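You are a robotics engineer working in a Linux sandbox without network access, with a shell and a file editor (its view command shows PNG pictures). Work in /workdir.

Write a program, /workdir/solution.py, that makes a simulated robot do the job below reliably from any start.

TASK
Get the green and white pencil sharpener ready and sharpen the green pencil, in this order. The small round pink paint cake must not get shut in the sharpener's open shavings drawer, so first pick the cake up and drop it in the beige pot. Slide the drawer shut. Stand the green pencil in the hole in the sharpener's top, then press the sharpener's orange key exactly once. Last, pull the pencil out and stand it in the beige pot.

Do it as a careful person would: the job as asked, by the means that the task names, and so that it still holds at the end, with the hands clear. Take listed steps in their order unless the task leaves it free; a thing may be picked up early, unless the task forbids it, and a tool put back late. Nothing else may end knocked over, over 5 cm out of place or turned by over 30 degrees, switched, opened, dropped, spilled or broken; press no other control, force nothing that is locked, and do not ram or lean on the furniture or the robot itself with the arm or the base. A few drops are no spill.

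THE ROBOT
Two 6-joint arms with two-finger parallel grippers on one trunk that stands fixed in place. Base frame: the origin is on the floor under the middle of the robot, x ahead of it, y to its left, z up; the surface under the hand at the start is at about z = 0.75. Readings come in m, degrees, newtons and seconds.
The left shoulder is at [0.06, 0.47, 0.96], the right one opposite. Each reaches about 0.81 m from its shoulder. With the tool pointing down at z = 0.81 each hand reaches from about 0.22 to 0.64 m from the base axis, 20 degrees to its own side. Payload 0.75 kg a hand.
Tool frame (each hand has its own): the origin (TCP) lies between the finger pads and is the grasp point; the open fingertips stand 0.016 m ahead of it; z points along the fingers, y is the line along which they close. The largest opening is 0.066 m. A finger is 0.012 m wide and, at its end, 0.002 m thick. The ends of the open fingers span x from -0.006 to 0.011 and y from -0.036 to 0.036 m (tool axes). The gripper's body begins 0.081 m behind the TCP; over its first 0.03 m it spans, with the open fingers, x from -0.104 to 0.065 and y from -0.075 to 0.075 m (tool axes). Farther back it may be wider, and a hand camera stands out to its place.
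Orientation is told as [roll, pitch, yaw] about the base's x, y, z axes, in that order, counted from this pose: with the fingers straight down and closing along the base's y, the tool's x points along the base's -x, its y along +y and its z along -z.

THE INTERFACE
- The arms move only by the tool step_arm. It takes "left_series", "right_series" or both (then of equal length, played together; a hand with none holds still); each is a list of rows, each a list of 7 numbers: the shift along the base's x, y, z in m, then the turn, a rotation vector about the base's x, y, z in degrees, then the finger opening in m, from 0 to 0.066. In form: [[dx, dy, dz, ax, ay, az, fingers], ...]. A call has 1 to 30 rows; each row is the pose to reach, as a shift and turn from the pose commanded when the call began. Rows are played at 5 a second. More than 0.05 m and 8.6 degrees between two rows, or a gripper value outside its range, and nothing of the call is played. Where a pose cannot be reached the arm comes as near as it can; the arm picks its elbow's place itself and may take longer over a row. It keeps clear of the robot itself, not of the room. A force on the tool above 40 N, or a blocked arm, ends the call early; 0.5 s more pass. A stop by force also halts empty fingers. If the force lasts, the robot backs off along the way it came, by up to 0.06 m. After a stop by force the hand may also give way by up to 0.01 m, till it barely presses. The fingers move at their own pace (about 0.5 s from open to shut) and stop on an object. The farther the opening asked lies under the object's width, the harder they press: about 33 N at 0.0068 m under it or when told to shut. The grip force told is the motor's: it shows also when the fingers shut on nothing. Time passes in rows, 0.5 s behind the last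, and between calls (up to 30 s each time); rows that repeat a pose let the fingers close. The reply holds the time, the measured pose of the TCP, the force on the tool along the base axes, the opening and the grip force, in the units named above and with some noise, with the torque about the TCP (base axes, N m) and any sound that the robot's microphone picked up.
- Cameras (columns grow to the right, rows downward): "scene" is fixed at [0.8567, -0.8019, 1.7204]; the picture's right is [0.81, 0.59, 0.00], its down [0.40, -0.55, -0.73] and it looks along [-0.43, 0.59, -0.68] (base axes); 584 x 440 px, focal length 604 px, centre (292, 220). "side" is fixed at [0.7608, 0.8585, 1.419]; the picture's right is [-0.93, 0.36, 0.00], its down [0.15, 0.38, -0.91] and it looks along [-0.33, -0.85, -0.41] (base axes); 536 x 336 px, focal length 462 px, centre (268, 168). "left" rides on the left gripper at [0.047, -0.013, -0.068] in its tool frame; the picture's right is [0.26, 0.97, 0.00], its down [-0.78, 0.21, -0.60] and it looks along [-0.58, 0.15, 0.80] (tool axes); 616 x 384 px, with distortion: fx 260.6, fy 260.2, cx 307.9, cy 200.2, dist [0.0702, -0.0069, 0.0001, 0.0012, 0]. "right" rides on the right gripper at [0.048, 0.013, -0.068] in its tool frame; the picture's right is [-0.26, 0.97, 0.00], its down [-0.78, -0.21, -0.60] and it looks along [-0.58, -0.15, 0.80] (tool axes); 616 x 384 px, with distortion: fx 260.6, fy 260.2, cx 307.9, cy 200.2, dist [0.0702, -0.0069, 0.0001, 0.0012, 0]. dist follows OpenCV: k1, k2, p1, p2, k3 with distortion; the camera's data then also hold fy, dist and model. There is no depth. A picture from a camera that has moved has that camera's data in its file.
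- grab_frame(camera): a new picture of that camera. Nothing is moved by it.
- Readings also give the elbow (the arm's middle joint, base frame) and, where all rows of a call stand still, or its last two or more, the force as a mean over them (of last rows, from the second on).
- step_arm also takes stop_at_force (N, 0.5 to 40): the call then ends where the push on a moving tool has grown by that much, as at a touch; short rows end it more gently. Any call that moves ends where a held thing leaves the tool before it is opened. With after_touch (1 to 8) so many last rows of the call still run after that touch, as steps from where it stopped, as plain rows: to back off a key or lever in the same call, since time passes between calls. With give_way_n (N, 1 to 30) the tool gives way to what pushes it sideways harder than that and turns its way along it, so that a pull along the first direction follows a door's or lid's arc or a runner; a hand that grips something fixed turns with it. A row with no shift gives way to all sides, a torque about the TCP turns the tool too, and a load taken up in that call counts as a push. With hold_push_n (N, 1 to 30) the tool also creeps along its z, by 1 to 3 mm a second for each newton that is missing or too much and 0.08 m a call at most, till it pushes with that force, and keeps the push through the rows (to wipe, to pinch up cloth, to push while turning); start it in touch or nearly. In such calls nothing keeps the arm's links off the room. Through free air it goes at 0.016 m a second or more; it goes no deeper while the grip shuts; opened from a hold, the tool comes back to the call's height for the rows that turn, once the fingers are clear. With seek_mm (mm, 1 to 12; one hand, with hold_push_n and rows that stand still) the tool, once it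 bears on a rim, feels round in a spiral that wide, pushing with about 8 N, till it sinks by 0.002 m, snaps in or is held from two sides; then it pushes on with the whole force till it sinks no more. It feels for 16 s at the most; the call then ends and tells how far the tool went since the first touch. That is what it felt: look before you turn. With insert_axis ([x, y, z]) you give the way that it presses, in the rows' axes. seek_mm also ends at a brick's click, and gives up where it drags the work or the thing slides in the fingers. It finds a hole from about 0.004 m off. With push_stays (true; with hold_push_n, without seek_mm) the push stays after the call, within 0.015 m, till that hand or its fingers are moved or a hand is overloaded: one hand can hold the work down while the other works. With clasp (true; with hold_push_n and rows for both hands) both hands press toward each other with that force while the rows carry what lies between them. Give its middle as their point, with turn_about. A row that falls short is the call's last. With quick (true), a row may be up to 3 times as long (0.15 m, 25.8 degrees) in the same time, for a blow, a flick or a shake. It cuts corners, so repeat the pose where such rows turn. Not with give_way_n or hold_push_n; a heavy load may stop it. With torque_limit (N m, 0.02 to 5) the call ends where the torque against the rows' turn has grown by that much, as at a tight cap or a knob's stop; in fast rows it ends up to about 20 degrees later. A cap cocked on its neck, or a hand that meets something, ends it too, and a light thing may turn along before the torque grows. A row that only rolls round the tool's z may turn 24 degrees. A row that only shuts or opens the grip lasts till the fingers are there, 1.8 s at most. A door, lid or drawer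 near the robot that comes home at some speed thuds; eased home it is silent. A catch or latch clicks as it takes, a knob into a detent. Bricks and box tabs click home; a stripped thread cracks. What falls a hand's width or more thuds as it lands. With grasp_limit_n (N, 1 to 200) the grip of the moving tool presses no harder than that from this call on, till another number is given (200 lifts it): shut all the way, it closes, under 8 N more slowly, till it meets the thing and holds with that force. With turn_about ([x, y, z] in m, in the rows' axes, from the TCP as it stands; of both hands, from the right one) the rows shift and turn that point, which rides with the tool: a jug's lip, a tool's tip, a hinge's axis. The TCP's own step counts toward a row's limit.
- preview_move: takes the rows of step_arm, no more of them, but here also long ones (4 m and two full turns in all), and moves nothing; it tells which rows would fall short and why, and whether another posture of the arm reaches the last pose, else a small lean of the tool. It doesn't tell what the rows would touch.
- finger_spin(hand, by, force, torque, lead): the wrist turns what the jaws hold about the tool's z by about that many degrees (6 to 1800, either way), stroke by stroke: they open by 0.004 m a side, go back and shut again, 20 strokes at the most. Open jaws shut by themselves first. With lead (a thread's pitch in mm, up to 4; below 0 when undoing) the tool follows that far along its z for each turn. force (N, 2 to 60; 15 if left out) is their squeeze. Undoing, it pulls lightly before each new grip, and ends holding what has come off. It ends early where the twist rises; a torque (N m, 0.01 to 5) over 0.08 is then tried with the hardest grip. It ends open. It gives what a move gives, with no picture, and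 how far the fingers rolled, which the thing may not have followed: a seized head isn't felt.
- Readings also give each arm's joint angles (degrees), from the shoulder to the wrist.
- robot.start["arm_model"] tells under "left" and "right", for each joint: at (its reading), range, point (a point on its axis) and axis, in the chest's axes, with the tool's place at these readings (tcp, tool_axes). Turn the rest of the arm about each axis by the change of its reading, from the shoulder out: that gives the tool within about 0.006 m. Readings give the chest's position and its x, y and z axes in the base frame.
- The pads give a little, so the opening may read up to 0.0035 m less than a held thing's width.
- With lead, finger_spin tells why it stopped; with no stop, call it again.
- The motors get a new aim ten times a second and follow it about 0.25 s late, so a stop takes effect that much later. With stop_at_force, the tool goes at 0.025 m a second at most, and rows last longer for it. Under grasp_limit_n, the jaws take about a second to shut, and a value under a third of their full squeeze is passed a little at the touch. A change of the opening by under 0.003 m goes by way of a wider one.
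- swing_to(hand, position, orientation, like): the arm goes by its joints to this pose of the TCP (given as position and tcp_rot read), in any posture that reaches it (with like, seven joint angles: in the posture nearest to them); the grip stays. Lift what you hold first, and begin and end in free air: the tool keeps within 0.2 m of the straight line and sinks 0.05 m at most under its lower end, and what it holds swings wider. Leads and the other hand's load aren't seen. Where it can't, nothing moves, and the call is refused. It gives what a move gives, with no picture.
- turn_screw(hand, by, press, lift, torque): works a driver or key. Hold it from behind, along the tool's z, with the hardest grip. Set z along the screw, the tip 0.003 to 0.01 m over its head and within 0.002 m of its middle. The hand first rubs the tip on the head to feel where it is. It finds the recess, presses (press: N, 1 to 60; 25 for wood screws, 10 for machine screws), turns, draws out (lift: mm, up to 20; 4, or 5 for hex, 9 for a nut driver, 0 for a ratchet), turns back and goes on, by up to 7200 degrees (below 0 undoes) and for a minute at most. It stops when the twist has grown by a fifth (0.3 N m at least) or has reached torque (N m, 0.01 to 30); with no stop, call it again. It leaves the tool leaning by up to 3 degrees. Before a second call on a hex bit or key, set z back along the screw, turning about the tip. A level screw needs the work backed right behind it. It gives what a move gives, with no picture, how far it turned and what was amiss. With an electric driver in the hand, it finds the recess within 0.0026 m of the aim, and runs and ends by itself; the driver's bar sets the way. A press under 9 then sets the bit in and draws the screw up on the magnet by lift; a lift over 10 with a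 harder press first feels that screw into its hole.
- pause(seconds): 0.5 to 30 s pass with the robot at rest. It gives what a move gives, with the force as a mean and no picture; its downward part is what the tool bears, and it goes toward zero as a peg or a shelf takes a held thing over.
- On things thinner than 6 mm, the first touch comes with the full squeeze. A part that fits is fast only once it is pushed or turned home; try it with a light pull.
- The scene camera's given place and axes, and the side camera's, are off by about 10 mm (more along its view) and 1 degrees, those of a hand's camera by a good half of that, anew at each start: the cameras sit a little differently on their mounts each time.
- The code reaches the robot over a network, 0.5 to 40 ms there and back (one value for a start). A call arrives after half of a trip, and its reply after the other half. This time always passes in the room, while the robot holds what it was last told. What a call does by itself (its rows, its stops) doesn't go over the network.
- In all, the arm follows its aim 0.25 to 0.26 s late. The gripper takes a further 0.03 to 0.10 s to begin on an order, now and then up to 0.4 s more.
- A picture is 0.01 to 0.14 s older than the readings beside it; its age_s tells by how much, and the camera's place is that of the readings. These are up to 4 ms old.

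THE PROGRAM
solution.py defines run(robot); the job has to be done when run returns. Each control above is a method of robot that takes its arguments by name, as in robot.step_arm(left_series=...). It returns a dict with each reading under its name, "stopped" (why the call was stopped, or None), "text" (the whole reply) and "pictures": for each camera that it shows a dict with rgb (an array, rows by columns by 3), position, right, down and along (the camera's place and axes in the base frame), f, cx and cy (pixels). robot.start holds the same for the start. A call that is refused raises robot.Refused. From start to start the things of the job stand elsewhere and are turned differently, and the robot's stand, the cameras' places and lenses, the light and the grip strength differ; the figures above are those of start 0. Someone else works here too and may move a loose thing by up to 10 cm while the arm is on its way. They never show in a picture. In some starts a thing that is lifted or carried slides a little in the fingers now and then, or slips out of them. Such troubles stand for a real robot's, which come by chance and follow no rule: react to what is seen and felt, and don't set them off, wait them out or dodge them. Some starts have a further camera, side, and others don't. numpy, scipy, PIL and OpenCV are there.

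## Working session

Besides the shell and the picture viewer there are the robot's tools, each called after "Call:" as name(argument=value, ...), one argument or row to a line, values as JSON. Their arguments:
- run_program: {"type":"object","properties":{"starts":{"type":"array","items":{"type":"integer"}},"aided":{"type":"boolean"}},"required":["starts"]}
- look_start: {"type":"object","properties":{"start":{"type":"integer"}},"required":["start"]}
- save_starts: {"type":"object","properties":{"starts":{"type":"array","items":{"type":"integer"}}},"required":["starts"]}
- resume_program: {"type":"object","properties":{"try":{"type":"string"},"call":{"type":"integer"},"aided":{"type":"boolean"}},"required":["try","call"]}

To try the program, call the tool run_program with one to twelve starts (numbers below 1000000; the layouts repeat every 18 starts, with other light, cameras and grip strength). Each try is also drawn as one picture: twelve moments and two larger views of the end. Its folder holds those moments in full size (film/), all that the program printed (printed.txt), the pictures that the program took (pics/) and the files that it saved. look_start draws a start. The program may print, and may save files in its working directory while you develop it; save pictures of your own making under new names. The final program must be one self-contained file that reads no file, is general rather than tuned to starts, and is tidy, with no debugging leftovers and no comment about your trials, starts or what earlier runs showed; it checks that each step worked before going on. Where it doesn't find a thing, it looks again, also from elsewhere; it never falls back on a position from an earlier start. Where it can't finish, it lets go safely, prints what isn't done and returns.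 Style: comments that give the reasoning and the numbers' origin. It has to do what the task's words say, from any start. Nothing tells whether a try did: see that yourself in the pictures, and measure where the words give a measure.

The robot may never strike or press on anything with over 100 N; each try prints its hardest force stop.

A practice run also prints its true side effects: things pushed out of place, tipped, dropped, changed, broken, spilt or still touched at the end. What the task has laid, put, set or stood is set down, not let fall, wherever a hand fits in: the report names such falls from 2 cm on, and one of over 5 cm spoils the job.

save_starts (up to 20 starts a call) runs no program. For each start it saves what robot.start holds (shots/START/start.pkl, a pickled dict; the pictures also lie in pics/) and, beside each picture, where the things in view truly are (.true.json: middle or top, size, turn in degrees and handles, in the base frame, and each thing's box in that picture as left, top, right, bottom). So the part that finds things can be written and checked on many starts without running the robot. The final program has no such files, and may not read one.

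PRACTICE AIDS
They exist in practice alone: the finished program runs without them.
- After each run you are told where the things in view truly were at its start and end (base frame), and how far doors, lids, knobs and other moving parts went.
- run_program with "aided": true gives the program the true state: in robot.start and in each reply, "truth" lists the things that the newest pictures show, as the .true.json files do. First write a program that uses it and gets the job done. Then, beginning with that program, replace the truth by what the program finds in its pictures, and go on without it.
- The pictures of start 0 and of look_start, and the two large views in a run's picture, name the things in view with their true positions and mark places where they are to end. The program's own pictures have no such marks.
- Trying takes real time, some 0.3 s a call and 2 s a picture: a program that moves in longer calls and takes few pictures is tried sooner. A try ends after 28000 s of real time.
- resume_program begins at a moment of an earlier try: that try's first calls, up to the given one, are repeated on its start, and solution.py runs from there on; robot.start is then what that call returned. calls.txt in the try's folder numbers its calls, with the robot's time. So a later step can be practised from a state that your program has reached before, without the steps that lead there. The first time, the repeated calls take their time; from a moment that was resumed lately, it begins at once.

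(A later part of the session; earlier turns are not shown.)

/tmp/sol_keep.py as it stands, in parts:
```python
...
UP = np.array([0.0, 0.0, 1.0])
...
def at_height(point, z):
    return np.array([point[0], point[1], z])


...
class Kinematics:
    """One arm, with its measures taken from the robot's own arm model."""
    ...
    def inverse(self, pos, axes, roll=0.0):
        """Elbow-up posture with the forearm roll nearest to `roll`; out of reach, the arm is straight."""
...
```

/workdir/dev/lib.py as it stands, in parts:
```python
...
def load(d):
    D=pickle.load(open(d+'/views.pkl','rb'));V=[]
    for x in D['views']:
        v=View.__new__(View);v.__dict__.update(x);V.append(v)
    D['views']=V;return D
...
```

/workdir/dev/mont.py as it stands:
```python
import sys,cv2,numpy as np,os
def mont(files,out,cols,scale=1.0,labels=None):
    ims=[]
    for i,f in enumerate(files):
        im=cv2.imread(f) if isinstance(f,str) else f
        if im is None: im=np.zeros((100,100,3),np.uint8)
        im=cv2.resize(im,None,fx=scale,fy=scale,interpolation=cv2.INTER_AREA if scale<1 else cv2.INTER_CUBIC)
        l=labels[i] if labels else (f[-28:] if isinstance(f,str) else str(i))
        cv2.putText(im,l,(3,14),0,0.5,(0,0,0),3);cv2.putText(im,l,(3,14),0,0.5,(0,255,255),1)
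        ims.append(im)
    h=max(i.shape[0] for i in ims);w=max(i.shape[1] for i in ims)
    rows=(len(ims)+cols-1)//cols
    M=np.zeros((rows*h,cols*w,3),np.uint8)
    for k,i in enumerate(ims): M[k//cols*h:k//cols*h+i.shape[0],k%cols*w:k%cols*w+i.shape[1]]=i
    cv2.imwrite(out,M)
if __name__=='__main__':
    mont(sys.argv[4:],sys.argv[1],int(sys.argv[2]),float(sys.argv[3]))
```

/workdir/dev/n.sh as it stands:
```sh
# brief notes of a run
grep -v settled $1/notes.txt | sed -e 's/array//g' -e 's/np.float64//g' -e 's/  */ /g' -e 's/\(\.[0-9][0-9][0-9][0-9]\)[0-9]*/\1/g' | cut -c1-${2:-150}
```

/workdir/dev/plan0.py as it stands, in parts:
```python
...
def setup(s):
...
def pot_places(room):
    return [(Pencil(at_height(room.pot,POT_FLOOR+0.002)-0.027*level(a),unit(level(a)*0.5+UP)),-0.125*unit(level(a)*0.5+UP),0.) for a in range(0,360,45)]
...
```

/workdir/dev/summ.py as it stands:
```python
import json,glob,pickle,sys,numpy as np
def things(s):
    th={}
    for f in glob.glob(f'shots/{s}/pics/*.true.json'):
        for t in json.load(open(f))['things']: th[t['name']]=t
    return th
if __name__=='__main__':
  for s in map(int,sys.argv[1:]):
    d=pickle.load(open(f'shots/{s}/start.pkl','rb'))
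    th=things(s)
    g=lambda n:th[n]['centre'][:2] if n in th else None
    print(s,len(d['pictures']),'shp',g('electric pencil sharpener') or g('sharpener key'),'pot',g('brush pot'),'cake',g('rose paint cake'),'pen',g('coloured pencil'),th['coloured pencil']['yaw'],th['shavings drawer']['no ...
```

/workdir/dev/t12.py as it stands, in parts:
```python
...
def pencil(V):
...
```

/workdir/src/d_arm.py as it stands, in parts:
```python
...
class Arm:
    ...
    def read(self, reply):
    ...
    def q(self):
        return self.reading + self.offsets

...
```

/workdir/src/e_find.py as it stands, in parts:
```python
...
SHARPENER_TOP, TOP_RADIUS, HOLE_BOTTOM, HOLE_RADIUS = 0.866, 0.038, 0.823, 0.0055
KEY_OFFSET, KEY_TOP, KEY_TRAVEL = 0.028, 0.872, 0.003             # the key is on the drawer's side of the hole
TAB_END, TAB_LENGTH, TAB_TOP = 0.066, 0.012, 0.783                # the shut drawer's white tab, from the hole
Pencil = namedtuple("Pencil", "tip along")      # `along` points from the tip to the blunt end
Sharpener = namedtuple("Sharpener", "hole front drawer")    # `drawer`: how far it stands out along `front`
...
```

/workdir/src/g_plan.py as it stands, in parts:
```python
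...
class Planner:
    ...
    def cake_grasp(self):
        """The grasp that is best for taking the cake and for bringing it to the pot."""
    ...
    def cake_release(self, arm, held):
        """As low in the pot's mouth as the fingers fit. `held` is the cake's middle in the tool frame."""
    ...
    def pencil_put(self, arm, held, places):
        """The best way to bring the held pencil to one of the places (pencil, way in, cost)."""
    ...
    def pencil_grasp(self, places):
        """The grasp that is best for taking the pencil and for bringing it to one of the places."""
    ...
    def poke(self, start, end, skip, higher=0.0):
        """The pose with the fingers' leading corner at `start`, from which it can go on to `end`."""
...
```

```bash
cd /workdir && cat src/h_*
```

```text
# ----------------------------------------------------------------------------
# The job
# ----------------------------------------------------------------------------
# Postures, 0.25 m and more over the table, whose pictures cover it and turn each joint enough to calibrate it.
LOOKOUTS = {"right": [(48, 0, 86, 0, 94, 48), (53, 0, 100, 5, 78, -45), (40, 11, 88, -3, 72, -125),
                      (50, 22, 74, 15, 68, 100), (30, -11, 112, -3, 66, 100), (44, 22, 66, -20, 80, 22)],
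            "left": [(-62, 24, 60, 0, 92, -35), (-62, 19, 78, -12, 73, 50), (-52, 24, 70, -10, 72, 115),
                     (-54, 29, 67, 12, 62, -75), (-38, 22, 64, -7, 78, 16)]}
SEARCH_SPOTS = [np.array([x, y, TABLE]) for x in (0.42, 0.58, 0.27) for y in (-0.1, 0.08, -0.3)]
CAKE_WIDTHS, PENCIL_WIDTHS = (0.034, 0.046), (0.0025, 0.0105)   # as read: the pads give by up to 3.5 mm
SHUT = 0.003            # a drawer that stands out by less is shut as far as the pictures can tell
MOVED = 0.006           # a thing seen farther than this from its known place has been moved
ON_LINE = np.array([0.001, 0.001, 0.003])       # the pencil's tip has to be right sideways more than in height
SHARPENING = 5.0        # seconds that the sharpener is left to work
TRIES = 4


class Job:
    def __init__(self, robot):
        self.robot = robot
        self.arms = {side: Arm(robot, side) for side in ("right", "left")}
        self.arms["right"].other, self.arms["left"].other = self.arms["left"], self.arms["right"]
        self.weave, self.room = Weave(), Room()
        self.plan = Planner(self.arms, self.room)
        self.scene = None           # the fixed camera's first located picture
        self.surveyed = False
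        self.flat = None            # tool axes at which the present load lies flat
        self.cake_in_pot = None     # once it has been seen there: its place from the pot's middle
        self.drawer_pushed = self.key_pressed = False

    # -- looking -----------------------------------------------------------------
    def look(self, arm=None):
        """A picture from this hand, or from the fixed camera, with its true pose."""
        camera = arm.side if arm else "scene"
        view = View(self.robot.grab_frame(camera=camera)["pictures"][camera])
        if arm:
            arm.place(view)
            # Four pictures calibrate an arm to within a few millimetres.
            if self.weave.locate(view, doubt=5 if len(arm.shots) < 4 else 0):
                arm.calibrate(view)
                self.room.slab = SLAB_AHEAD + max(each.kin.shoulder[0] for each in self.arms.values())
        elif self.scene:
            view.pos, view.axes = self.scene.pos, self.scene.axes
            self.weave.locate(view, doubt=0)
            view.pos, view.axes = self.scene.pos, self.scene.axes
        elif self.weave.locate(view, doubt=5):
            self.scene = view
        if view.located:
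            self.room.carve(self.weave, view)
        return view

    def look_at(self, target, elevations=(45, 60, 75), unlike=(), along=None):
        """A picture of the target from an empty hand, from another side than the views `unlike`."""
        choice = cheapest(self.plan.viewpoint(arm, target, elevations, [view.pos for view in unlike], along)
                          for arm in self.arms.values() if not len(arm.load))
        if choice is None:
            raise Setback("no place to look from")
        choice.arm.grip(OPEN)
        self.travel(choice.arm, choice.pos, choice.axes)
        return self.look(choice.arm)

    def watch(self, finder, target, least=0, elevations=(45, 60, 75), along=None):
        """What the finder finds in the fixed camera's picture and `least` or more from near the target."""
        views, scene = [], None
        while True:
            if len(views) >= least:
                scene = scene or self.look()
                found = finder(views + [scene] * bool(self.scene))
                if found is not None or len(views) == least + 2:
                    return found
            unlike = views + [self.scene] * (bool(self.scene) and least < 2)
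            views.append(self.look_at(target, elevations, unlike, along))

    def survey(self):
        """Finds all things anew, from the lookouts and then from elsewhere till nothing is missing."""
        room = self.room
        self.clear_hands()
        room.empty[:] = False
        views = [self.look()]
        for side, arm in self.arms.items():
            for posture in LOOKOUTS[side]:
                arm.follow(self.plan.route(arm, np.array(posture, float)))
                views.append(self.look(arm))
            self.park(arm)
        if min(len(arm.shots) for arm in self.arms.values()) < 4:
            raise Setback("the table's weave was not made out")
        views = [view for view in views if view.located]
        finders = {"pot": find_pot, "sharpener": find_sharpener, "pencil": find_pencil}
        if self.cake_in_pot is None:
            finders["cake"] = self.find_cake_anywhere
        room.cake = None
        for spot in SEARCH_SPOTS + [None]:
            for name in list(finders):
                found = finders[name](views)
                if found is not None:
                    setattr(room, name, found)
                    del finders[name]
            if not finders:
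                self.surveyed = True
                return
            if spot is None:
                raise Setback("not found: " + ", ".join(finders))
            views.append(self.look_at(spot, (60, 75)))

    def find_cake_anywhere(self, views):
        cake = find_cake(views)
        if cake is None and self.room.pot is not None:
            cake = find_cake_in_pot(self.look_at(self.room.pot, (90,)), self.room.pot)
        return cake

    # -- moving ------------------------------------------------------------------
    def travel(self, arm, pos, axes):
        arm.follow(self.plan.route(arm, arm.kin.inverse(pos, axes)))

    def park(self, arm):
        goal = PARKED * MIRROR[arm.side]
        if np.abs(arm.q - goal).max() > 10.0:
            arm.follow(self.plan.route(arm, goal))

    def make_room(self, arm, pos, axes):
        """Parks the other arm if it would be in the way of this pose."""
        if arm.gap_to_other(*arm.balls(arm.solve(pos, axes), arm.width)) < 0.03:
            self.park(arm.other)

    def approach(self, choice, offset):
        """Clears the way and brings the chosen hand to `offset` from the chosen pose."""
        if choice is None or not np.isfinite(choice.cost):
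            raise Setback("no hand gets there")
        self.park(choice.arm.other)
        self.travel(choice.arm, choice.pos + offset, choice.axes)

    def take(self, grasp, opening, widths, is_there):
        """Closes the hand on a thing, after a last look at it from just in front."""
        if grasp is None:
            raise Setback("no grasp is in reach")
        _, arm, pos, axes = grasp
        back = -axes[:, 2]
        arm.grip(OPEN)
        self.approach(grasp, BACK_OFF * back)
        if not is_there(self.look(arm)):
            raise Setback("it is no longer where it was")
        arm.grip(opening)
        arm.move_line(pos + 0.012 * back, axes, step=0.01)
        arm.settle(pos + 0.012 * back, axes)
        arm.move_line(pos, axes, step=0.004, learn=False)
        arm.settle(pos, axes, tries=2, learn=False)
        arm.grip(0.0)
        self.check_grip(arm, widths)
        return arm

    @staticmethod
    def check_grip(arm, widths):
        if not widths[0] < arm.width < widths[1]:
            raise Setback("the fingers do not hold it")

    def let_go(self, arm, opening, way_out):
        arm.grip(opening)
        arm.load = arm.load[:0]
        self.make_room(arm, arm.pose[0] + way_out, arm.pose[1])
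        arm.move_line(arm.pose[0] + way_out, step=0.012, learn=False)

    def lay_down(self, arm):
        """Lays what the hand holds on the table, after lifting it out of whatever it may be in."""
        pos, axes = arm.pose
        load = pos + arm.load[:, :3] @ axes.T
        lowest = load[load[:, 2].argmin()]
        within = min(norm((lowest - mouth)[:2]) for mouth in (self.room.pot, self.room.sharpener.hole)) < 0.05
        arm.move_line(pos + UP * max(within * (KEY_TOP + 0.015 - lowest[2]), 0.02), step=0.008, learn=False)
        place = self.plan.lay_down(arm, self.flat)
        self.approach(place, BACK_OFF * UP)
        arm.move_line(place.pos, place.axes, step=0.008, learn=False)
        self.let_go(arm, min(arm.width + 0.016, OPEN), BACK_OFF * UP)

    def clear_hands(self):
        """Gets both hands up and empty, whatever they were doing."""
        for arm in self.arms.values():
            arm.grip(arm.opening)
            if arm.width < PENCIL_WIDTHS[0]:
                arm.load = arm.load[:0]
            if not len(arm.load) and self.room.gap(*arm.balls(arm.q, arm.width)) < 0.02:
                self.let_go(arm, min(max(arm.opening, arm.width + 0.016), OPEN), -BACK_OFF * arm.pose[1][:, 2])
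        for arm in sorted(self.arms.values(), key=lambda arm: len(arm.load)):
            if len(arm.load):
                self.lay_down(arm)
            self.park(arm)
            arm.grip(OPEN)
            arm.anchor()

    # -- step 1: the cake --------------------------------------------------------
    def drop_cake(self):
        room = self.room
        if norm((room.cake - room.pot)[:2]) > POT_INNER:
            def is_there(view):
                seen = find_cake([view], room.cake[2])
                return seen is not None and norm(seen - room.cake) < 0.004

            arm = self.take(self.plan.cake_grasp(), CAKE_OPENING, CAKE_WIDTHS, is_there)
            pos, self.flat = arm.pose
            held = (room.cake - CAKE_HEIGHT / 2.0 * UP - pos) @ self.flat
            arm.load, room.cake = np.array([[*held, CAKE_RADIUS]]), None
            arm.move_line(pos - BACK_OFF * self.flat[:, 2], step=0.012)
            for _ in range(TRIES):
                release = self.plan.cake_release(arm, held)
                self.approach(release, BACK_OFF * UP)
                before = room.pot
                if not self.watch(lambda views: self.update_pot(views) or None, before):
                    raise Setback("the pot is out of sight")
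                if norm(room.pot - before) < MOVED:
                    break
            else:
                raise Setback("the pot does not stay in one place")
            arm.move_line(release.pos + 0.025 * UP, release.axes, step=0.01)
            arm.settle(release.pos + 0.025 * UP, release.axes, tolerance=0.002)
            arm.move_line(release.pos, release.axes, step=0.008)
            self.check_grip(arm, CAKE_WIDTHS)
            self.let_go(arm, 0.052, BACK_OFF * UP)
        cake = find_cake_in_pot(self.look_at(room.pot, (90,)), room.pot)
        if cake is None:
            raise Setback("the cake is not to be seen in the pot")
        room.cake, self.cake_in_pot = None, cake - room.pot

    # -- step 2: the drawer ------------------------------------------------------
    def get_set(self, poke):
        """Brings the shut fingers to the start of a push, after a last look at the sharpener."""
        if poke is None:
            raise Setback("no hand gets there")
        _, arm, pos, axes = poke
        arm.grip(OPEN)
        self.approach(poke, 0.04 * UP - 0.02 * axes[:, 2])
        hole = self.room.sharpener.hole
        seen = find_hole([self.look(arm), self.look()], hole)
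        if seen is None or norm(seen - hole) > MOVED:
            raise Setback("the sharpener is no longer where it was")
        arm.grip(0.0)
        arm.move_line(pos, axes, step=0.01)
        arm.settle(pos, axes)
        return arm

    @staticmethod
    def push_till_click(arm, poke, shifts, step):
        """Pushes on from the start of a poke, only ever farther, and no more once something has clicked."""
        clicks = arm.clicks
        for shift in shifts:
            if arm.clicks == clicks:
                arm.move_line(poke.pos + shift, poke.axes, step=step, learn=False, relax=False)

    def shut_drawer(self):
        hole, front, out = self.room.sharpener
        if self.drawer_pushed and out < SHUT:
            return
        tab = at_height(hole, TAB_TOP - 0.002) + front * TAB_END
        stroke = max(out, 0.0) + 0.012
        # The tab is thin, so the fingers reach well down past it and push with their flank.
        poke = self.plan.poke(tab + stroke * front, tab - 0.003 * front, ["tab", "drawer"], higher=0.011)
        arm = self.get_set(poke)
        clicks = arm.clicks
        # By stages, with the height put right on the way; the soft arm has to be sent a little too far.
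        stages = [0.5 * stroke] + [stroke + beyond for beyond in (-0.006, 0.003, 0.007, 0.011)]
        self.push_till_click(arm, poke, [-stage * front for stage in stages], 0.005)
        self.drawer_pushed, self.room.sharpener = True, Sharpener(hole, front, 0.0)
        # Level at first, so as not to drag the drawer out again.
        arm.move_line(arm.pose[0] + 0.02 * front, poke.axes, step=0.008, learn=False)
        arm.move_line(arm.pose[0] - 0.03 * poke.axes[:, 2], learn=False)
        caught = arm.clicks > clicks
        self.room.sharpener = self.watch(lambda views: find_sharpener(views, hole), tab, least=1)
        if self.room.sharpener is None or self.room.sharpener.drawer >= SHUT + 0.002 * caught:
            raise Setback("the drawer is not seen to be shut")

    # -- steps 3 and 5: the pencil -------------------------------------------------
    def hold_pencil(self, arm, pencil):
        """Notes how the hand holds the pencil that is seen there."""
        pos, axes = arm.pose
        held = Pencil((pencil.tip - pos) @ axes, pencil.along @ axes)
        stations = np.linspace(0.004, PENCIL_LENGTH, 12)[:, None]
        arm.load = np.c_[held.tip + stations * held.along, np.full(len(stations), PENCIL_RADIUS)]
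        self.flat = rot_y(180.0) @ shortest_turn(held.along, held.along * [1.0, 0.0, 0.0])
        return held

    def take_pencil(self, places):
        pencil = self.room.pencil
        grasp = self.plan.pencil_grasp(places)

        def is_there(view):
            return pencil_is_at(view, pencil, pencil.tip + pencil.along * ((grasp.pos - pencil.tip) @ pencil.along))

        arm = self.take(grasp, PENCIL_OPENING, PENCIL_WIDTHS, is_there)
        held, self.room.pencil = self.hold_pencil(arm, pencil), None
        way = -BACK_OFF * grasp.axes[:, 2] if is_lying(pencil) else pull_out(pencil)
        arm.move_line(arm.pose[0] + way, step=0.008, learn=False)
        self.check_grip(arm, PENCIL_WIDTHS)
        return arm, held

    def update_hole(self, views):
        hole = find_hole(views, self.room.sharpener.hole)
        if hole is None:
            return False
        self.room.sharpener = self.room.sharpener._replace(hole=hole)
        # Each hand's picture is shifted till it has the top at this very place, so its own error drops out.
        for view in views:
            own = find_hole([view], hole) if view.taken else None
            if own is not None and norm(own - hole) < 0.004:
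                view.pos = view.pos + hole - own
        return True

    def update_pot(self, views):
        if any(pot_is_at(view, self.room.pot) for view in views):
            return True
        # Its rim is best seen from above; one picture is too little to tell a new place.
        pot = find_pot(views + [self.look_at(self.room.pot, (60, 75), views)])
        if pot is not None:
            self.room.pot = pot
        return pot is not None

    def see_held_pencil(self, arm, held, update_place):
        """Measures the held pencil from two sides, and in the same pictures the place where it is to go."""
        pos, axes = arm.pose

        def finder(views):
            ends = find_green_stick(views) if update_place(views) else None
            if ends is None:
                return None
            ends = ends[np.argsort(ends[:, 2])]
            along = unit(ends[1] - ends[0])
            in_hand = norm(np.cross(pos + 0.008 * axes[:, 2] - ends[0], along)) < 0.025
            return Pencil(ends[0] - along * PENCIL_CONE, along) if in_hand else None

        pencil = self.watch(finder, pos + axes @ held.tip + 0.02 * UP, 2, (25, 40, 55), axes @ held.along)
        self.check_grip(arm, PENCIL_WIDTHS)
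        if pencil is None:
            raise Setback("the held pencil or its place was not made out")
        return self.hold_pencil(arm, pencil)

    def bring_pencil(self, arm, held, places, update_place, tolerance):
        """Brings the pencil to the mouth of one of the places, and looks till it is truly there."""
        extra = 0.035       # at first with room for a pencil that has slid in the fingers
        for _ in range(TRIES):
            put, (_, way_in, _) = self.plan.pencil_put(arm, held, places())
            if not np.isfinite(put.cost):
                raise Setback("held like this, the pencil cannot be brought there")
            hover = put.pos - way_in + extra * UP
            if turn_between(put.axes, arm.pose[1]) > 12.0 or norm(hover - arm.pose[0]) > 0.06:
                self.approach(put, hover - put.pos)
            else:
                self.make_room(arm, hover, put.axes)
                arm.move_line(hover, put.axes, step=0.008)
                arm.settle(hover, put.axes, ON_LINE, held.tip)
            held = self.see_held_pencil(arm, held, update_place)
            again = self.plan.pencil_put(arm, held, places())
            if not extra and np.isfinite(again[0].cost):
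                put, (target, way_in, _) = again
                pos, axes = arm.pose
                off = pos + axes @ held.tip - target.tip + way_in
                if norm(off * [1.0, 1.0, 0.4]) < tolerance and turn_between(put.axes, axes) < 12.0:
                    return put, held, way_in
            extra = 0.0
        raise Setback("the pencil does not come to the right place")

    def hole_places(self):
        return [(Pencil(at_height(self.room.sharpener.hole, HOLE_BOTTOM), UP), (HOLE_BOTTOM - SHARPENER_TOP - 0.012) * UP, 0.0)]

    def pencil_in_hole(self):
        tip, along = self.room.pencil
        return along[2] > 0.9 and norm(tip - at_height(self.room.sharpener.hole, HOLE_BOTTOM)) < 0.012

    def see_standing_pencil(self, least):
        tip, along = self.room.pencil
        self.room.pencil = self.watch(find_pencil, tip + 0.115 * along, least, (30, 45), along)
        if self.room.pencil is None:
            raise Setback("the pencil is out of sight")

    def stand_pencil_in_hole(self):
        if self.pencil_in_hole():
            return
        arm, held = self.take_pencil(self.hole_places())
        for _ in range(3):
            put, held, way_in = self.bring_pencil(arm, held, self.hole_places, self.update_hole, 0.003)
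            if self.lower_pencil(arm, held, put, way_in, shares=(0.0, 0.2, 0.5, 0.75, 1.0)):
                break
        else:
            raise Setback("the pencil does not go into the hole")
        self.room.pencil = self.hole_places()[0][0]
        self.let_go(arm, PENCIL_OPENING, -BACK_OFF * put.axes[:, 2])
        self.see_standing_pencil(least=1)
        if not self.pencil_in_hole():
            raise Setback("the pencil does not stand in the hole")

    def lower_pencil(self, arm, held, put, way_in, shares):
        """Goes in by stages. Where the tip stays behind it has struck something; then it backs out."""
        self.make_room(arm, put.pos, put.axes)
        for share in shares:
            pos = put.pos - (1.0 - share) * way_in
            free = share < 0.25
            arm.move_line(pos, put.axes, step=0.005, learn=free)
            arm.settle(pos, put.axes, ON_LINE if free else 2.0 * ON_LINE, held.tip, tries=5 if free else 1, learn=free)
            if (pos - arm.pose[0]) @ unit(way_in) > 0.006:
                arm.move_line(put.pos - way_in, put.axes, step=0.008, learn=False)
                return False
        return True

    def pot_places(self):
        """The pencil leans, as it will when let go, with its tip at the wall and if it can be beside the cake."""
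        places = []
        for way in map(level, range(0, 360, 45)):
            along = unit(UP + 0.5 * way)
            on_cake = norm((self.cake_in_pot + 0.027 * way)[:2]) < CAKE_RADIUS + 0.008
            tip = at_height(self.room.pot - 0.027 * way, POT_FLOOR + 0.002 + CAKE_HEIGHT * on_cake)
            places.append((Pencil(tip, along), along / along[2] * (tip[2] - POT_RIM - 0.02), 1.5 * on_cake))
        return places

    def pencil_in_pot(self):
        tip, along = self.room.pencil
        return along[2] > 0.6 and tip[2] < POT_RIM - 0.05 and norm((tip - self.room.pot)[:2]) < POT_RADIUS + 0.005

    def stand_pencil_in_pot(self):
        if self.pencil_in_pot():
            return
        if self.pencil_in_hole():       # it has play there, and may lean another way since the key was pressed
            self.see_standing_pencil(least=2)
        arm, held = self.take_pencil(self.pot_places())
        put, held, way_in = self.bring_pencil(arm, held, self.pot_places, self.update_pot, 0.005)
        self.lower_pencil(arm, held, put, way_in, shares=(0.0, 0.5, 0.85, 1.0))
        self.room.pencil = Pencil(put.pos + put.axes @ held.tip, put.axes @ held.along)
        self.let_go(arm, PENCIL_OPENING, -BACK_OFF * put.axes[:, 2])
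        self.see_standing_pencil(least=2)
        if not self.pencil_in_pot():
            raise Setback("the pencil does not stand in the pot")

    # -- step 4: the key -----------------------------------------------------------
    def press_key(self):
        if self.key_pressed:
            return
        self.stand_pencil_in_hole()
        hole, front, _ = self.room.sharpener
        key = at_height(hole + KEY_OFFSET * front, KEY_TOP)
        poke = self.plan.poke(key + 0.008 * UP, key - KEY_TRAVEL * UP, ["key", "top"])
        arm = self.get_set(poke)
        clicks = arm.clicks
        try:
            self.push_till_click(arm, poke, [-(0.008 + depth) * UP for depth in (0.006, 0.010)], 0.003)
            arm.move_line(poke.pos + 0.02 * UP - 0.02 * poke.axes[:, 2], poke.axes, learn=False)
        finally:
            self.key_pressed = arm.clicks > clicks
        if not self.key_pressed:
            raise Setback("the key did not click")
        self.robot.pause(seconds=SHARPENING)

    def attempt(self, step):
        """Runs a step, after each setback anew from a fresh survey. Returns whether it was done."""
        for _ in range(TRIES):
            try:
                if not self.surveyed:
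                    self.survey()
                step()
                return True
            except (Setback, self.robot.Refused) as setback:
                print("setback:", setback)
                self.surveyed = False
        return False


def run(robot):
    job = Job(robot)
    for arm in job.arms.values():
        arm.anchor()
    steps = [("drop the cake in the pot", job.drop_cake), ("shut the drawer", job.shut_drawer),
             ("stand the pencil in the hole", job.stand_pencil_in_hole), ("press the key", job.press_key),
             ("stand the pencil in the pot", job.stand_pencil_in_pot)]
    while steps and job.attempt(steps[0][1]):
        steps.pop(0)
    job.surveyed = True
    if not job.attempt(job.clear_hands):
        steps.append(("clear the hands", job.clear_hands))
    print("not done: " + "; ".join(name for name, _ in steps) if steps else "done")
```

```bash
cd /workdir && ls runs | tail -12; cat dev/lib.py; cat dev/t27.py; sh dev/n.sh runs/$(ls runs | grep start38 | tail -1) 170 | head -60
```

```text
011_start7
012_start0
012_start10
012_start12
012_start3
013_start12
014_start10
014_start3
015_start36
015_start37
015_start38
015_start40
import pickle,sys,glob,json,os,time
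sys.path.insert(0,'/workdir/dev')
from mont import mont
for f in sorted(glob.glob('/workdir/src/[a-y]_*.py')):exec(compile(open(f).read(),f,'exec'))
np.set_printoptions(precision=4,suppress=True,linewidth=200)
def load(d):
    D=pickle.load(open(d+'/views.pkl','rb'));V=[]
    for x in D['views']:
        v=View.__new__(View);v.__dict__.update(x);V.append(v)
    D['views']=V;return D
def zoom(v,k=2):return cv2.resize(v.rgb[...,::-1],None,fx=k,fy=k,interpolation=cv2.INTER_CUBIC)
def draw(im,v,P,k=2,col=(0,255,0),closed=False):
    P=np.array(P,float)
    if closed:P=np.vstack([P,P[:1]])
    P=np.vstack([np.linspace(a,b,8) for a,b in zip(P,P[1:])])
    uv=(v.project(P)+0.5)*k-0.5
    cv2.polylines(im,[np.round(np.clip(uv,-1e4,1e4)*16).astype(np.int32)],False,col,1,cv2.LINE_AA,4)
def box(im,v,p,R,lo,hi,k=2,col=(0,255,0)):
    import itertools
    C=np.array(list(itertools.product(*zip(lo,hi))))@R.T+p
    for a,b in((0,1),(2,3),(4,5),(6,7),(0,2),(1,3),(4,6),(5,7),(0,4),(1,5),(2,6),(3,7)):draw(im,v,[C[a],C[b]],k,col)
def circle(c,r,n=40):
    a=np.linspace(0,2*np.pi,n);return np.array(c)+r*np.column_stack([np.cos(a),np.sin(a),0*a])

def pic(f):
    j=json.load(open(f[:-4]+'.json'));j=j.get('camera',j);v=View(dict(j,rgb=cv2.imread(f)[...,::-1]));v.cam=f[:-4].split('_')[-1];v.name=os.path.basename(f)[:-4];return v

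class Fake:
    def __init__(s,start):s.start=start
def offline(D,k,start=None):
    """a Job in the state of view k (calibration redone from the views)"""
    st=dict(D['start']);sn=pickle.load(open('/workdir/shots/0/start.pkl','rb'));st['pictures']=sn['pictures']
    j=Job(Fake(st));j.weave.origin=D['weave']
    for v in D['views'][:k+1]:
        if v.located:
            j.room.carve(j.weave,v)
            if v.cam!='scene':
                a=j.arms[v.cam];a.shots.append((*v.taken,v.pos,v.axes));a.camera_in_tool=v.taken[1:];a.last=v
    for s,a in j.arms.items():
        a.shots.pop();a.calibrate(a.last);a.reading=D['views'][k].q[s]-a.offsets
    return j
def sheet(V,ks,cols=3,k=0.66,mark=None):
    ims=[]
    for a in ks:
        v=V[a];im=zoom(v,1)
        if mark:mark(im,v)
        im=cv2.resize(im,(int(616*k),int(384*k)),interpolation=cv2.INTER_AREA);cv2.putText(im,'%d %s'%(a,v.cam),(4,14),0,0.5,(0,255,255),1);ims.append(im)
    while len(ims)%cols:ims.append(ims[0]*0)
    cv2.imwrite('/tmp/a.png',np.vstack([np.hstack(ims[i:i+cols]) for i in range(0,len(ims),cols)]))
exec(open('/workdir/dev/lib.py').read())
import re
rows=[]
for d in sorted(glob.glob('runs/01[0345]_*')):
    if not os.path.exists(d+'/views.pkl'):continue
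    D=load(d);L=open(d+'/moves.txt').read().split('\n')[:-1]
    k=Kinematics(D['start'],'left')
    for s in 'lr':
        ls=[l for l in L if l.split()[1]==s];side={'l':'left','r':'right'}[s];q=None
        for l in ls:
            t=float(l.split()[0]);g=[np.array(x.replace(',',' ').split(),float) for x in re.findall(r'\[([^\]]*)\]',l)[:4]]
            if q is not None:q=q+g[0]+g[1]
            vs=[v for v in D['views'] if abs(v.t-t)<0.6]
            if vs:q=vs[0].q[side].copy()
            if q is not None:rows.append((q[2]-k.crank,norm(g[3]),int(d.split('start')[1])))
print(k.upper,k.fore,k.hand)
R=np.array(rows)
for a in (10,20,25,30,35,40,45,50,60,70):
    m=(R[:,0]>=a)&(R[:,0]<a+(5 if 20<=a<50 else 10))
    if m.any():print(a,m.sum(),np.percentile(R[m,1],[50,90,100]).round(),R[m][R[m,1].argmax(),2])
87 v12 survey cake [0.5036 0.0168 0.761 ] pot [ 0.2959 -0.2291 0.85 ] Sharpener(hole=([ 0.6026, -0.068 , 0.866 ]), front=([-0.9995, -0.0326, 0. ]), drawer=(0.0550)) Penci
87 v12 >> drop_cake
97 v12 approach ('l c4.3 t22 h-59', ([0.5013, 0.0208, 0.7681]))
121 v13 took [ 0.2 0.8 -1.4] w 40.1
123 v13 approach ('l c2.7 t45 h-70', ([ 0.2933, -0.2202, 0.8688]))
129 v14 pot True [ 0.2959 -0.2291 0.85 ]
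130 v14 SETBACK stopped in row 3 (left hand): the force on the tool passed its limit at 40 N (the readings are from after the stop); the commanded pose is now the measure
134 v14 >> <<run_path>.Arm object at 0x7fdd87fdf110>
136 v14 approach ('l c0.1 t22 h-60', ([ 0.3279, -0.1052, 0.7691]))
226 v26 survey cake [ 0.3292 -0.1106 0.7609] pot [ 0.2951 -0.2291 0.85 ] Sharpener(hole=([ 0.6026, -0.068 , 0.866 ]), front=([-0.9996, -0.0285, 0. ]), drawer=(0.0550)) Pe
226 v26 >> drop_cake
235 v26 approach ('r c0.7 t0 h40', ([ 0.3292, -0.1106, 0.7669]))
249 v27 took [ 0.4 -0.3 0.3] w 40.2
251 v27 approach ('r c0.5 t0 h29', ([ 0.2954, -0.2295, 0.8623]))
255 v28 pot True [ 0.2951 -0.2291 0.85 ]
266 v29 >> shut_drawer
267 v29 approach ('r c1.0 t25 h0', ([ 0.4581, -0.0754, 0.7811]))
287 v31 SOUND {'heard': 'click'}
298 v33 sharpener Sharpener(hole=([ 0.6025, -0.0679, 0.866 ]), front=([-0.9995, -0.0322, 0. ]), drawer=(0.0005))
298 v33 >> stand_pencil_in_hole
300 v33 approach ('r c0.9 t12 h15', ([ 0.4336, -0.0077, 0.7656]))
318 v34 took [0.7 1.9 3.2] w 5.6
318 v34 held [113.7 -2.5 -5.5] [-0.984 0.0005 0.178 ] tip [0.3272 0.0296 0.7535] hole [ 0.6025 -0.0679 0.866 ]
320 v34 approach ('r c0.3 t100 h0', ([ 0.5877, -0.0655, 0.9358]))
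342 v37 held [114.5 0.5 -4.7] [-0.9839 0.0024 0.1788] tip [ 0.6027 -0.0653 0.9137] hole [ 0.6033 -0.0678 0.866 ]
359 v40 held [113.4 1.3 -4.3] [-0.984 -0.0001 0.1783] tip [ 0.6021 -0.0685 0.8757] hole [ 0.6035 -0.0678 0.866 ]
390 v42 standing Pencil(tip=([ 0.604 , -0.0683, 0.8252]), along=([-0.0398, -0.0139, 0.9991]))
390 v42 >> press_key
390 v42 >> stand_pencil_in_hole
391 v42 approach ('r c2.0 t40 h20', ([ 0.5702, -0.0706, 0.8961]))
412 v44 SOUND {'heard': 'click'}
414 v44 >> stand_pencil_in_pot
435 v47 standing Pencil(tip=([ 0.6039, -0.0687, 0.8252]), along=([0.0291, 0.0325, 0.999 ]))
439 v47 approach ('r c2.0 t78 h10', ([ 0.6015, -0.066 , 0.9413]))
461 v48 took [-0.2 -0.3 0. ] w 5.6
461 v48 held [-113.1 -0.4 26.8] [ 0.9839 0.0005 -0.1785] tip [ 0.6039 -0.0687 0.8252] hole [ 0.6035 -0.0678 0.866 ]
464 v48 approach ('r c1.7 t53 h90', ([ 0.2954, -0.2097, 0.8765]))
494 v51 pot True [ 0.2951 -0.2291 0.85 ]
494 v51 held [-116.2 -1.5 27.4] [ 0.9853 0.0173 -0.1698] tip [ 0.294 -0.2088 0.8995] hole [ 0.6035 -0.0678 0.866 ]
526 v54 pot True [ 0.2951 -0.2291 0.85 ]
526 v54 held [-116.1 -1.2 27. ] [ 0.9854 0.0031 -0.1701] tip [ 0.2958 -0.207 0.8701] hole [ 0.6035 -0.0678 0.866 ]
560 v57 standing Pencil(tip=([ 0.2957, -0.2609, 0.7623]), along=([-0.0265, 0.5719, 0.8199]))
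583 v57 right [-0.14 -0.04 -0.31 0.83 1.37 -0.3 ] [-6.6 0.4 -0.8] [ 1.2 -1.3 -4.5 0.2 -0.2 -0.2] 22
583 v57 left [ 0.43 -0.28 0.06 -1.88 -0.21 -3.68] [-9.4 3.9 -0.1] [-2.9 -8.1 6. 0.3 0.2 0.1] 21
```

```bash
cd /workdir && cat > dev/t28.py <<'E'
exec(open('/workdir/dev/lib.py').read())
for d in sorted(glob.glob('runs/01[2345]_*')):
    if not os.path.exists(d+'/views.pkl'):continue
    D=load(d);k=Kinematics(D['start'],'left')
    print(d,[ (s[0],round(min(v.q[s][2]-k.crank for v in D['views']))) for s in ('left','right')])
D=load('runs/015_start38');print(D['views'][13].q,D['views'][14].q)
E
python3 dev/t28.py; grep -n "^12[0-9] \|^13[0-4] " runs/015_start38/moves.txt | cut -c1-200
```

```text
runs/013_start12 [('l', 21), ('r', 28)]
runs/014_start10 [('l', 36), ('r', 29)]
runs/014_start3 [('l', 23), ('r', 30)]
runs/015_start36 [('l', 24), ('r', 55)]
runs/015_start37 [('l', 14), ('r', 45)]
runs/015_start38 [('l', 12), ('r', 45)]
runs/015_start40 [('l', 24), ('r', 37)]
{'right': array([ 12.3463, -21.1009, 103.7141,  -0.2373,  97.0175,  12.4692]), 'left': array([-71.0864,  64.1076,  23.1616,   1.0245,  48.6244,  -1.6349])} {'right': array([ 12.3417, -21.1571, 103.6661,  -0.2597,  97.0242,  12.4617]), 'left': array([-12.7574, -21.2922, 101.3542,   0.3478,  98.02  , -12.6187])}
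26:120 l n1 want [-0.04  0.14  0.19  0.16 -0.35  0.01] err [ 0.04  0.15 -0.16 -0.16  0.12  0.3 ] push [-0.2   1.42  0.01 -0.14  0.18  0.14] F [11.1, -11.2, -2.3] w 57.7 []
27:123 l n4 want [ 0.53 -7.99  7.42 -0.17  0.63  0.54] err [-0.06  0.68 -0.58  0.01  0.43  0.09] push [ 0.1  -1.18  0.25 -0.47  0.43  0.08] F [4.1, -2.7, -3.1] w 40.1 []
28:129 l n23 want [-28.32  11.79 -36.01   9.9   -0.18 -23.72] err [-0.2   1.17 -1.08  0.17  0.8  -0.43] push [-0.08  1.18 -0.35 -0.25  0.18 -0.02] F [9.1, -28.7, -0.7] w 40.1 []
```

```bash
cd /workdir && grep -l "cake_grasp" dev/*.py; cat dev/data.py; cat $(grep -l "cake_grasp" dev/*.py | tail -1)
```

```text
dev/plan0.py
exec(open('/workdir/dev/lib.py').read())
from summ import things
def survey(s):
    D=load('runs/007_start%d'%s);th=things(s%18);c=lambda n:np.array(th[n]['centre'])
    sh={0:(0.004,-0.029)}.get(s,(0,0))
    T=dict(cake=c('rose paint cake'),pot=c('brush pot')+[0,0,0.05],key=c('sharpener key'),pen=c('coloured pencil'),yaw=th['coloured pencil']['yaw'])
    T['hole']=T['key']+[0.028,0.0005,-0.001]
    return D,T
STARTS=(0,4,9,10,12,13)
exec(open('/workdir/dev/lib.py').read())
from summ import things
def setup(s):
    class RB:pass
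    rb=RB();rb.start=pickle.load(open('shots/%d/start.pkl'%s,'rb'))
    arms={k:Arm(rb,k) for k in('left','right')};room=Room();P=Planner(arms,room);th=things(s);c=lambda n:np.array(th[n]['centre'])
    room.cake=c('rose paint cake')+[0,0,0.006];room.pot=c('brush pot')+[0,0,0.05]
    h=at_height(c('shavings drawer')+[0.074,0.002,0],0.866);room.sharpener=Sharpener(h,level(181),0.054)
    al=-level(th['coloured pencil']['yaw']);room.pencil=Pencil(c('coloured pencil')-0.085*al+[0,0,0.0005],al)
    # stand-in for the carved clutter
    v=room.voxels-at_height(h,0);x,y,z=np.moveaxis(v,-1,0);room.table_end=1
    room.empty=~(((abs(y+0.12)<0.03)&(x>-0.04)&(z<0.9))|((abs(y+0.12)<0.07)&(x>-0.085)&(z<0.78))|((abs(y+0.34)<0.03)&(abs(x+0.164)<0.025)&(z<0.83))|((abs(y+0.245)<0.06)&(abs(x+0.13)<0.08)&(z<0.78)))
    for a in arms.values():a.reading=PARKED*MIRROR[a.side]
    return arms,room,P
def d(c):
    if c is None or not np.isfinite(c.cost):return 'NONE'
    z=c.axes[:,2];return '%s %.1f t%d h%d'%(c.arm.side[0],c.cost,np.degrees(np.arccos(-z[2])),heading(z))
def pot_places(room):
    return [(Pencil(at_height(room.pot,POT_FLOOR+0.002)-0.027*level(a),unit(level(a)*0.5+UP)),-0.125*unit(level(a)*0.5+UP),0.) for a in range(0,360,45)]
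if __name__=='__main__':
  for s in range(18):
    arms,room,P=setup(s);t=time.time();o=[]
    for a in arms.values():o.append(d(P.cake_grasp(a,0.058))+' > '+d(P.cake_release(a,np.array([0,0,0.012]),0.052)))
    room.cake=None;h,f,_=room.sharpener;tab=at_height(h,0.779)+f*TAB_END
    o.append('dr '+d(P.poke(tab+f*0.066,tab-f*0.002,['tab'])));room.sharpener=Sharpener(h,f,0.)
    hole=[(Pencil(at_height(h,HOLE_BOTTOM),UP),-0.058*UP,0.)];g=P.pencil_grasp(hole);o.append('pen '+d(g))
    if g:
        held=Pencil(g.axes.T@(room.pencil.tip-g.pos),g.axes.T@room.pencil.along);o.append('g%d ins '%(1e3*norm(held.tip))+d(P.pencil_put(g.arm,held,hole)[0])+' f%d'%np.sign(held.tip[0]))
    room.pencil=hole[0][0];k=at_height(h,KEY_TOP)+KEY_OFFSET*f;o.append('key '+d(P.poke(k+0.01*UP,k-0.002*UP,['key','top'])))
    o.append('out '+d(P.pencil_grasp(pot_places(room))))
    print(s,' | '.join(o),'%.0fs'%(time.time()-t))
```

```bash
cd /workdir && cat > dev/plan1.py <<'E'
exec(open('/workdir/dev/plan0.py').read().split("if __name__")[0])
def d(c):
    if c is None or not np.isfinite(c.cost):return 'NONE'
    z=c.axes[:,2];return '%s%.1f t%d b%d'%(c.arm.side[0],c.cost,np.degrees(np.arccos(-z[2])),c.arm.kin.inverse(c.pos,c.axes)[2]-c.arm.kin.crank)
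for s in range(18):
    arms,room,P=setup(s);t=time.time();o=[]
    g=P.cake_grasp();o.append(d(g)+' > '+d(P.cake_release(g.arm,np.array([0,0,0.012]))))
    room.cake=None;h,f,_=room.sharpener;tab=at_height(h,0.781)+f*TAB_END
    o.append('dr '+d(P.poke(tab+f*0.066,tab-f*0.003,['tab','drawer'],0.011)));room.sharpener=Sharpener(h,f,0.)
    hole=[(Pencil(at_height(h,HOLE_BOTTOM),UP),-0.055*UP,0.)];g=P.pencil_grasp(hole);o.append('pen '+d(g))
    if g:
        held=Pencil(g.axes.T@(room.pencil.tip-g.pos),g.axes.T@room.pencil.along);o.append('ins '+d(P.pencil_put(g.arm,held,hole)[0]))
    room.pencil=hole[0][0];k=at_height(h,KEY_TOP)+KEY_OFFSET*f;o.append('key '+d(P.poke(k+0.008*UP,k-0.003*UP,['key','top'])))
    g=P.pencil_grasp(pot_places(room));o.append('out '+d(g))
    if g:
        held=Pencil(g.axes.T@(room.pencil.tip-g.pos),g.axes.T@room.pencil.along);o.append('pot '+d(P.pencil_put(g.arm,held,pot_places(room))[0]))
    print(s,' | '.join(o))
E
python3 dev/plan1.py 2>&1 | cut -c1-200
```

```text
0 r2.1 t37 b44 > r0.5 t0 b123 | dr r0.9 t25 b64 | pen r0.6 t0 b95 | ins r0.4 t90 b74 | key r1.6 t34 b44 | out r0.6 t90 b75 | pot r0.3 t64 b111
1 r2.4 t37 b37 > r0.5 t0 b116 | dr r0.9 t25 b64 | pen r0.6 t0 b93 | ins r0.2 t90 b77 | key r1.6 t34 b43 | out r0.6 t90 b75 | pot r0.2 t63 b103
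2 l3.4 t22 b43 > l2.7 t45 b20 | dr r0.9 t25 b64 | pen r0.9 t6 b35 | ins r0.2 t90 b77 | key r1.6 t34 b43 | out r0.6 t90 b75 | pot r0.2 t64 b92
3 r0.7 t0 b48 > r0.5 t0 b107 | dr r1.0 t25 b64 | pen r0.6 t0 b48 | ins r0.2 t90 b77 | key r1.6 t34 b43 | out r0.6 t90 b75 | pot r0.3 t64 b98
4 r0.8 t0 b51 > r0.5 t0 b83 | dr r1.3 t29 b61 | pen r0.6 t0 b63 | ins r0.3 t90 b67 | key r1.6 t34 b26 | out r0.7 t90 b65 | pot r0.3 t64 b76
5 r0.8 t7 b50 > r0.6 t0 b66 | dr l1.3 t29 b62 | pen l0.5 t0 b59 | ins l0.3 t90 b69 | key l1.6 t34 b30 | out l0.7 t90 b67 | pot l0.3 t64 b53
6 r0.7 t0 b40 > r0.5 t0 b107 | dr l1.3 t29 b62 | pen l0.5 t0 b57 | ins l0.3 t90 b69 | key l1.6 t34 b30 | out r0.7 t90 b51 | pot r0.2 t64 b93
7 r0.9 t15 b47 > r0.5 t0 b85 | dr l1.3 t29 b62 | pen l0.6 t10 b62 | ins l0.3 t100 b67 | key l1.6 t34 b30 | out r0.7 t90 b50 | pot r0.3 t63 b74
8 r0.8 t7 b47 > r0.5 t0 b88 | dr r0.9 t25 b64 | pen r0.6 t10 b88 | ins r0.3 t100 b75 | key r1.6 t34 b43 | out r0.6 t90 b75 | pot r0.3 t63 b78
9 r1.7 t29 b37 > r0.5 t0 b94 | dr l1.3 t29 b62 | pen l0.7 t10 b60 | ins l0.3 t100 b67 | key l1.6 t34 b30 | out r0.7 t90 b50 | pot r0.2 t64 b74
10 l1.3 t22 b40 > l0.6 t0 b39 | dr l1.3 t29 b62 | pen r0.6 t0 b54 | ins r0.3 t90 b55 | key l1.6 t34 b30 | out l0.7 t90 b67 | pot l0.4 t63 b63
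11 r0.7 t7 b39 > r0.5 t0 b97 | dr l1.3 t29 b62 | pen l0.6 t0 b51 | ins l0.3 t90 b69 | key l1.6 t34 b30 | out r0.7 t90 b51 | pot r0.1 t64 b79
12 r0.8 t7 b55 > r0.5 t0 b102 | dr r1.3 t29 b62 | pen r0.6 t0 b58 | ins r0.3 t90 b63 | key r1.7 t34 b25 | out r0.6 t90 b61 | pot r0.3 t63 b93
13 r0.8 t7 b47 > r0.5 t0 b89 | dr r1.3 t29 b60 | pen l0.8 t10 b33 | ins l0.3 t100 b56 | key r1.6 t34 b25 | out r0.7 t90 b65 | pot r0.3 t64 b78
14 r0.7 t0 b55 > r0.5 t0 b78 | dr r1.3 t29 b61 | pen l0.5 t0 b42 | ins l0.3 t90 b57 | key r1.6 t34 b26 | out r0.7 t90 b65 | pot r0.3 t63 b69
15 r1.5 t29 b46 > r0.5 t0 b105 | dr r1.3 t29 b61 | pen r0.5 t0 b59 | ins r0.3 t90 b67 | key r1.6 t34 b26 | out r0.6 t90 b65 | pot r0.3 t64 b90
16 l1.1 t15 b45 > l0.7 t0 b28 | dr r1.3 t29 b61 | pen r0.5 t0 b79 | ins r0.3 t90 b67 | key r1.6 t34 b26 | out r0.7 t90 b65 | pot r0.3 t64 b78
17 l2.0 t0 b38 > l1.7 t45 b45 | dr r1.3 t29 b61 | pen l0.6 t10 b41 | ins l0.3 t100 b55 | key r1.6 t34 b26 | out r0.6 t90 b65 | pot r0.3 t64 b99
```

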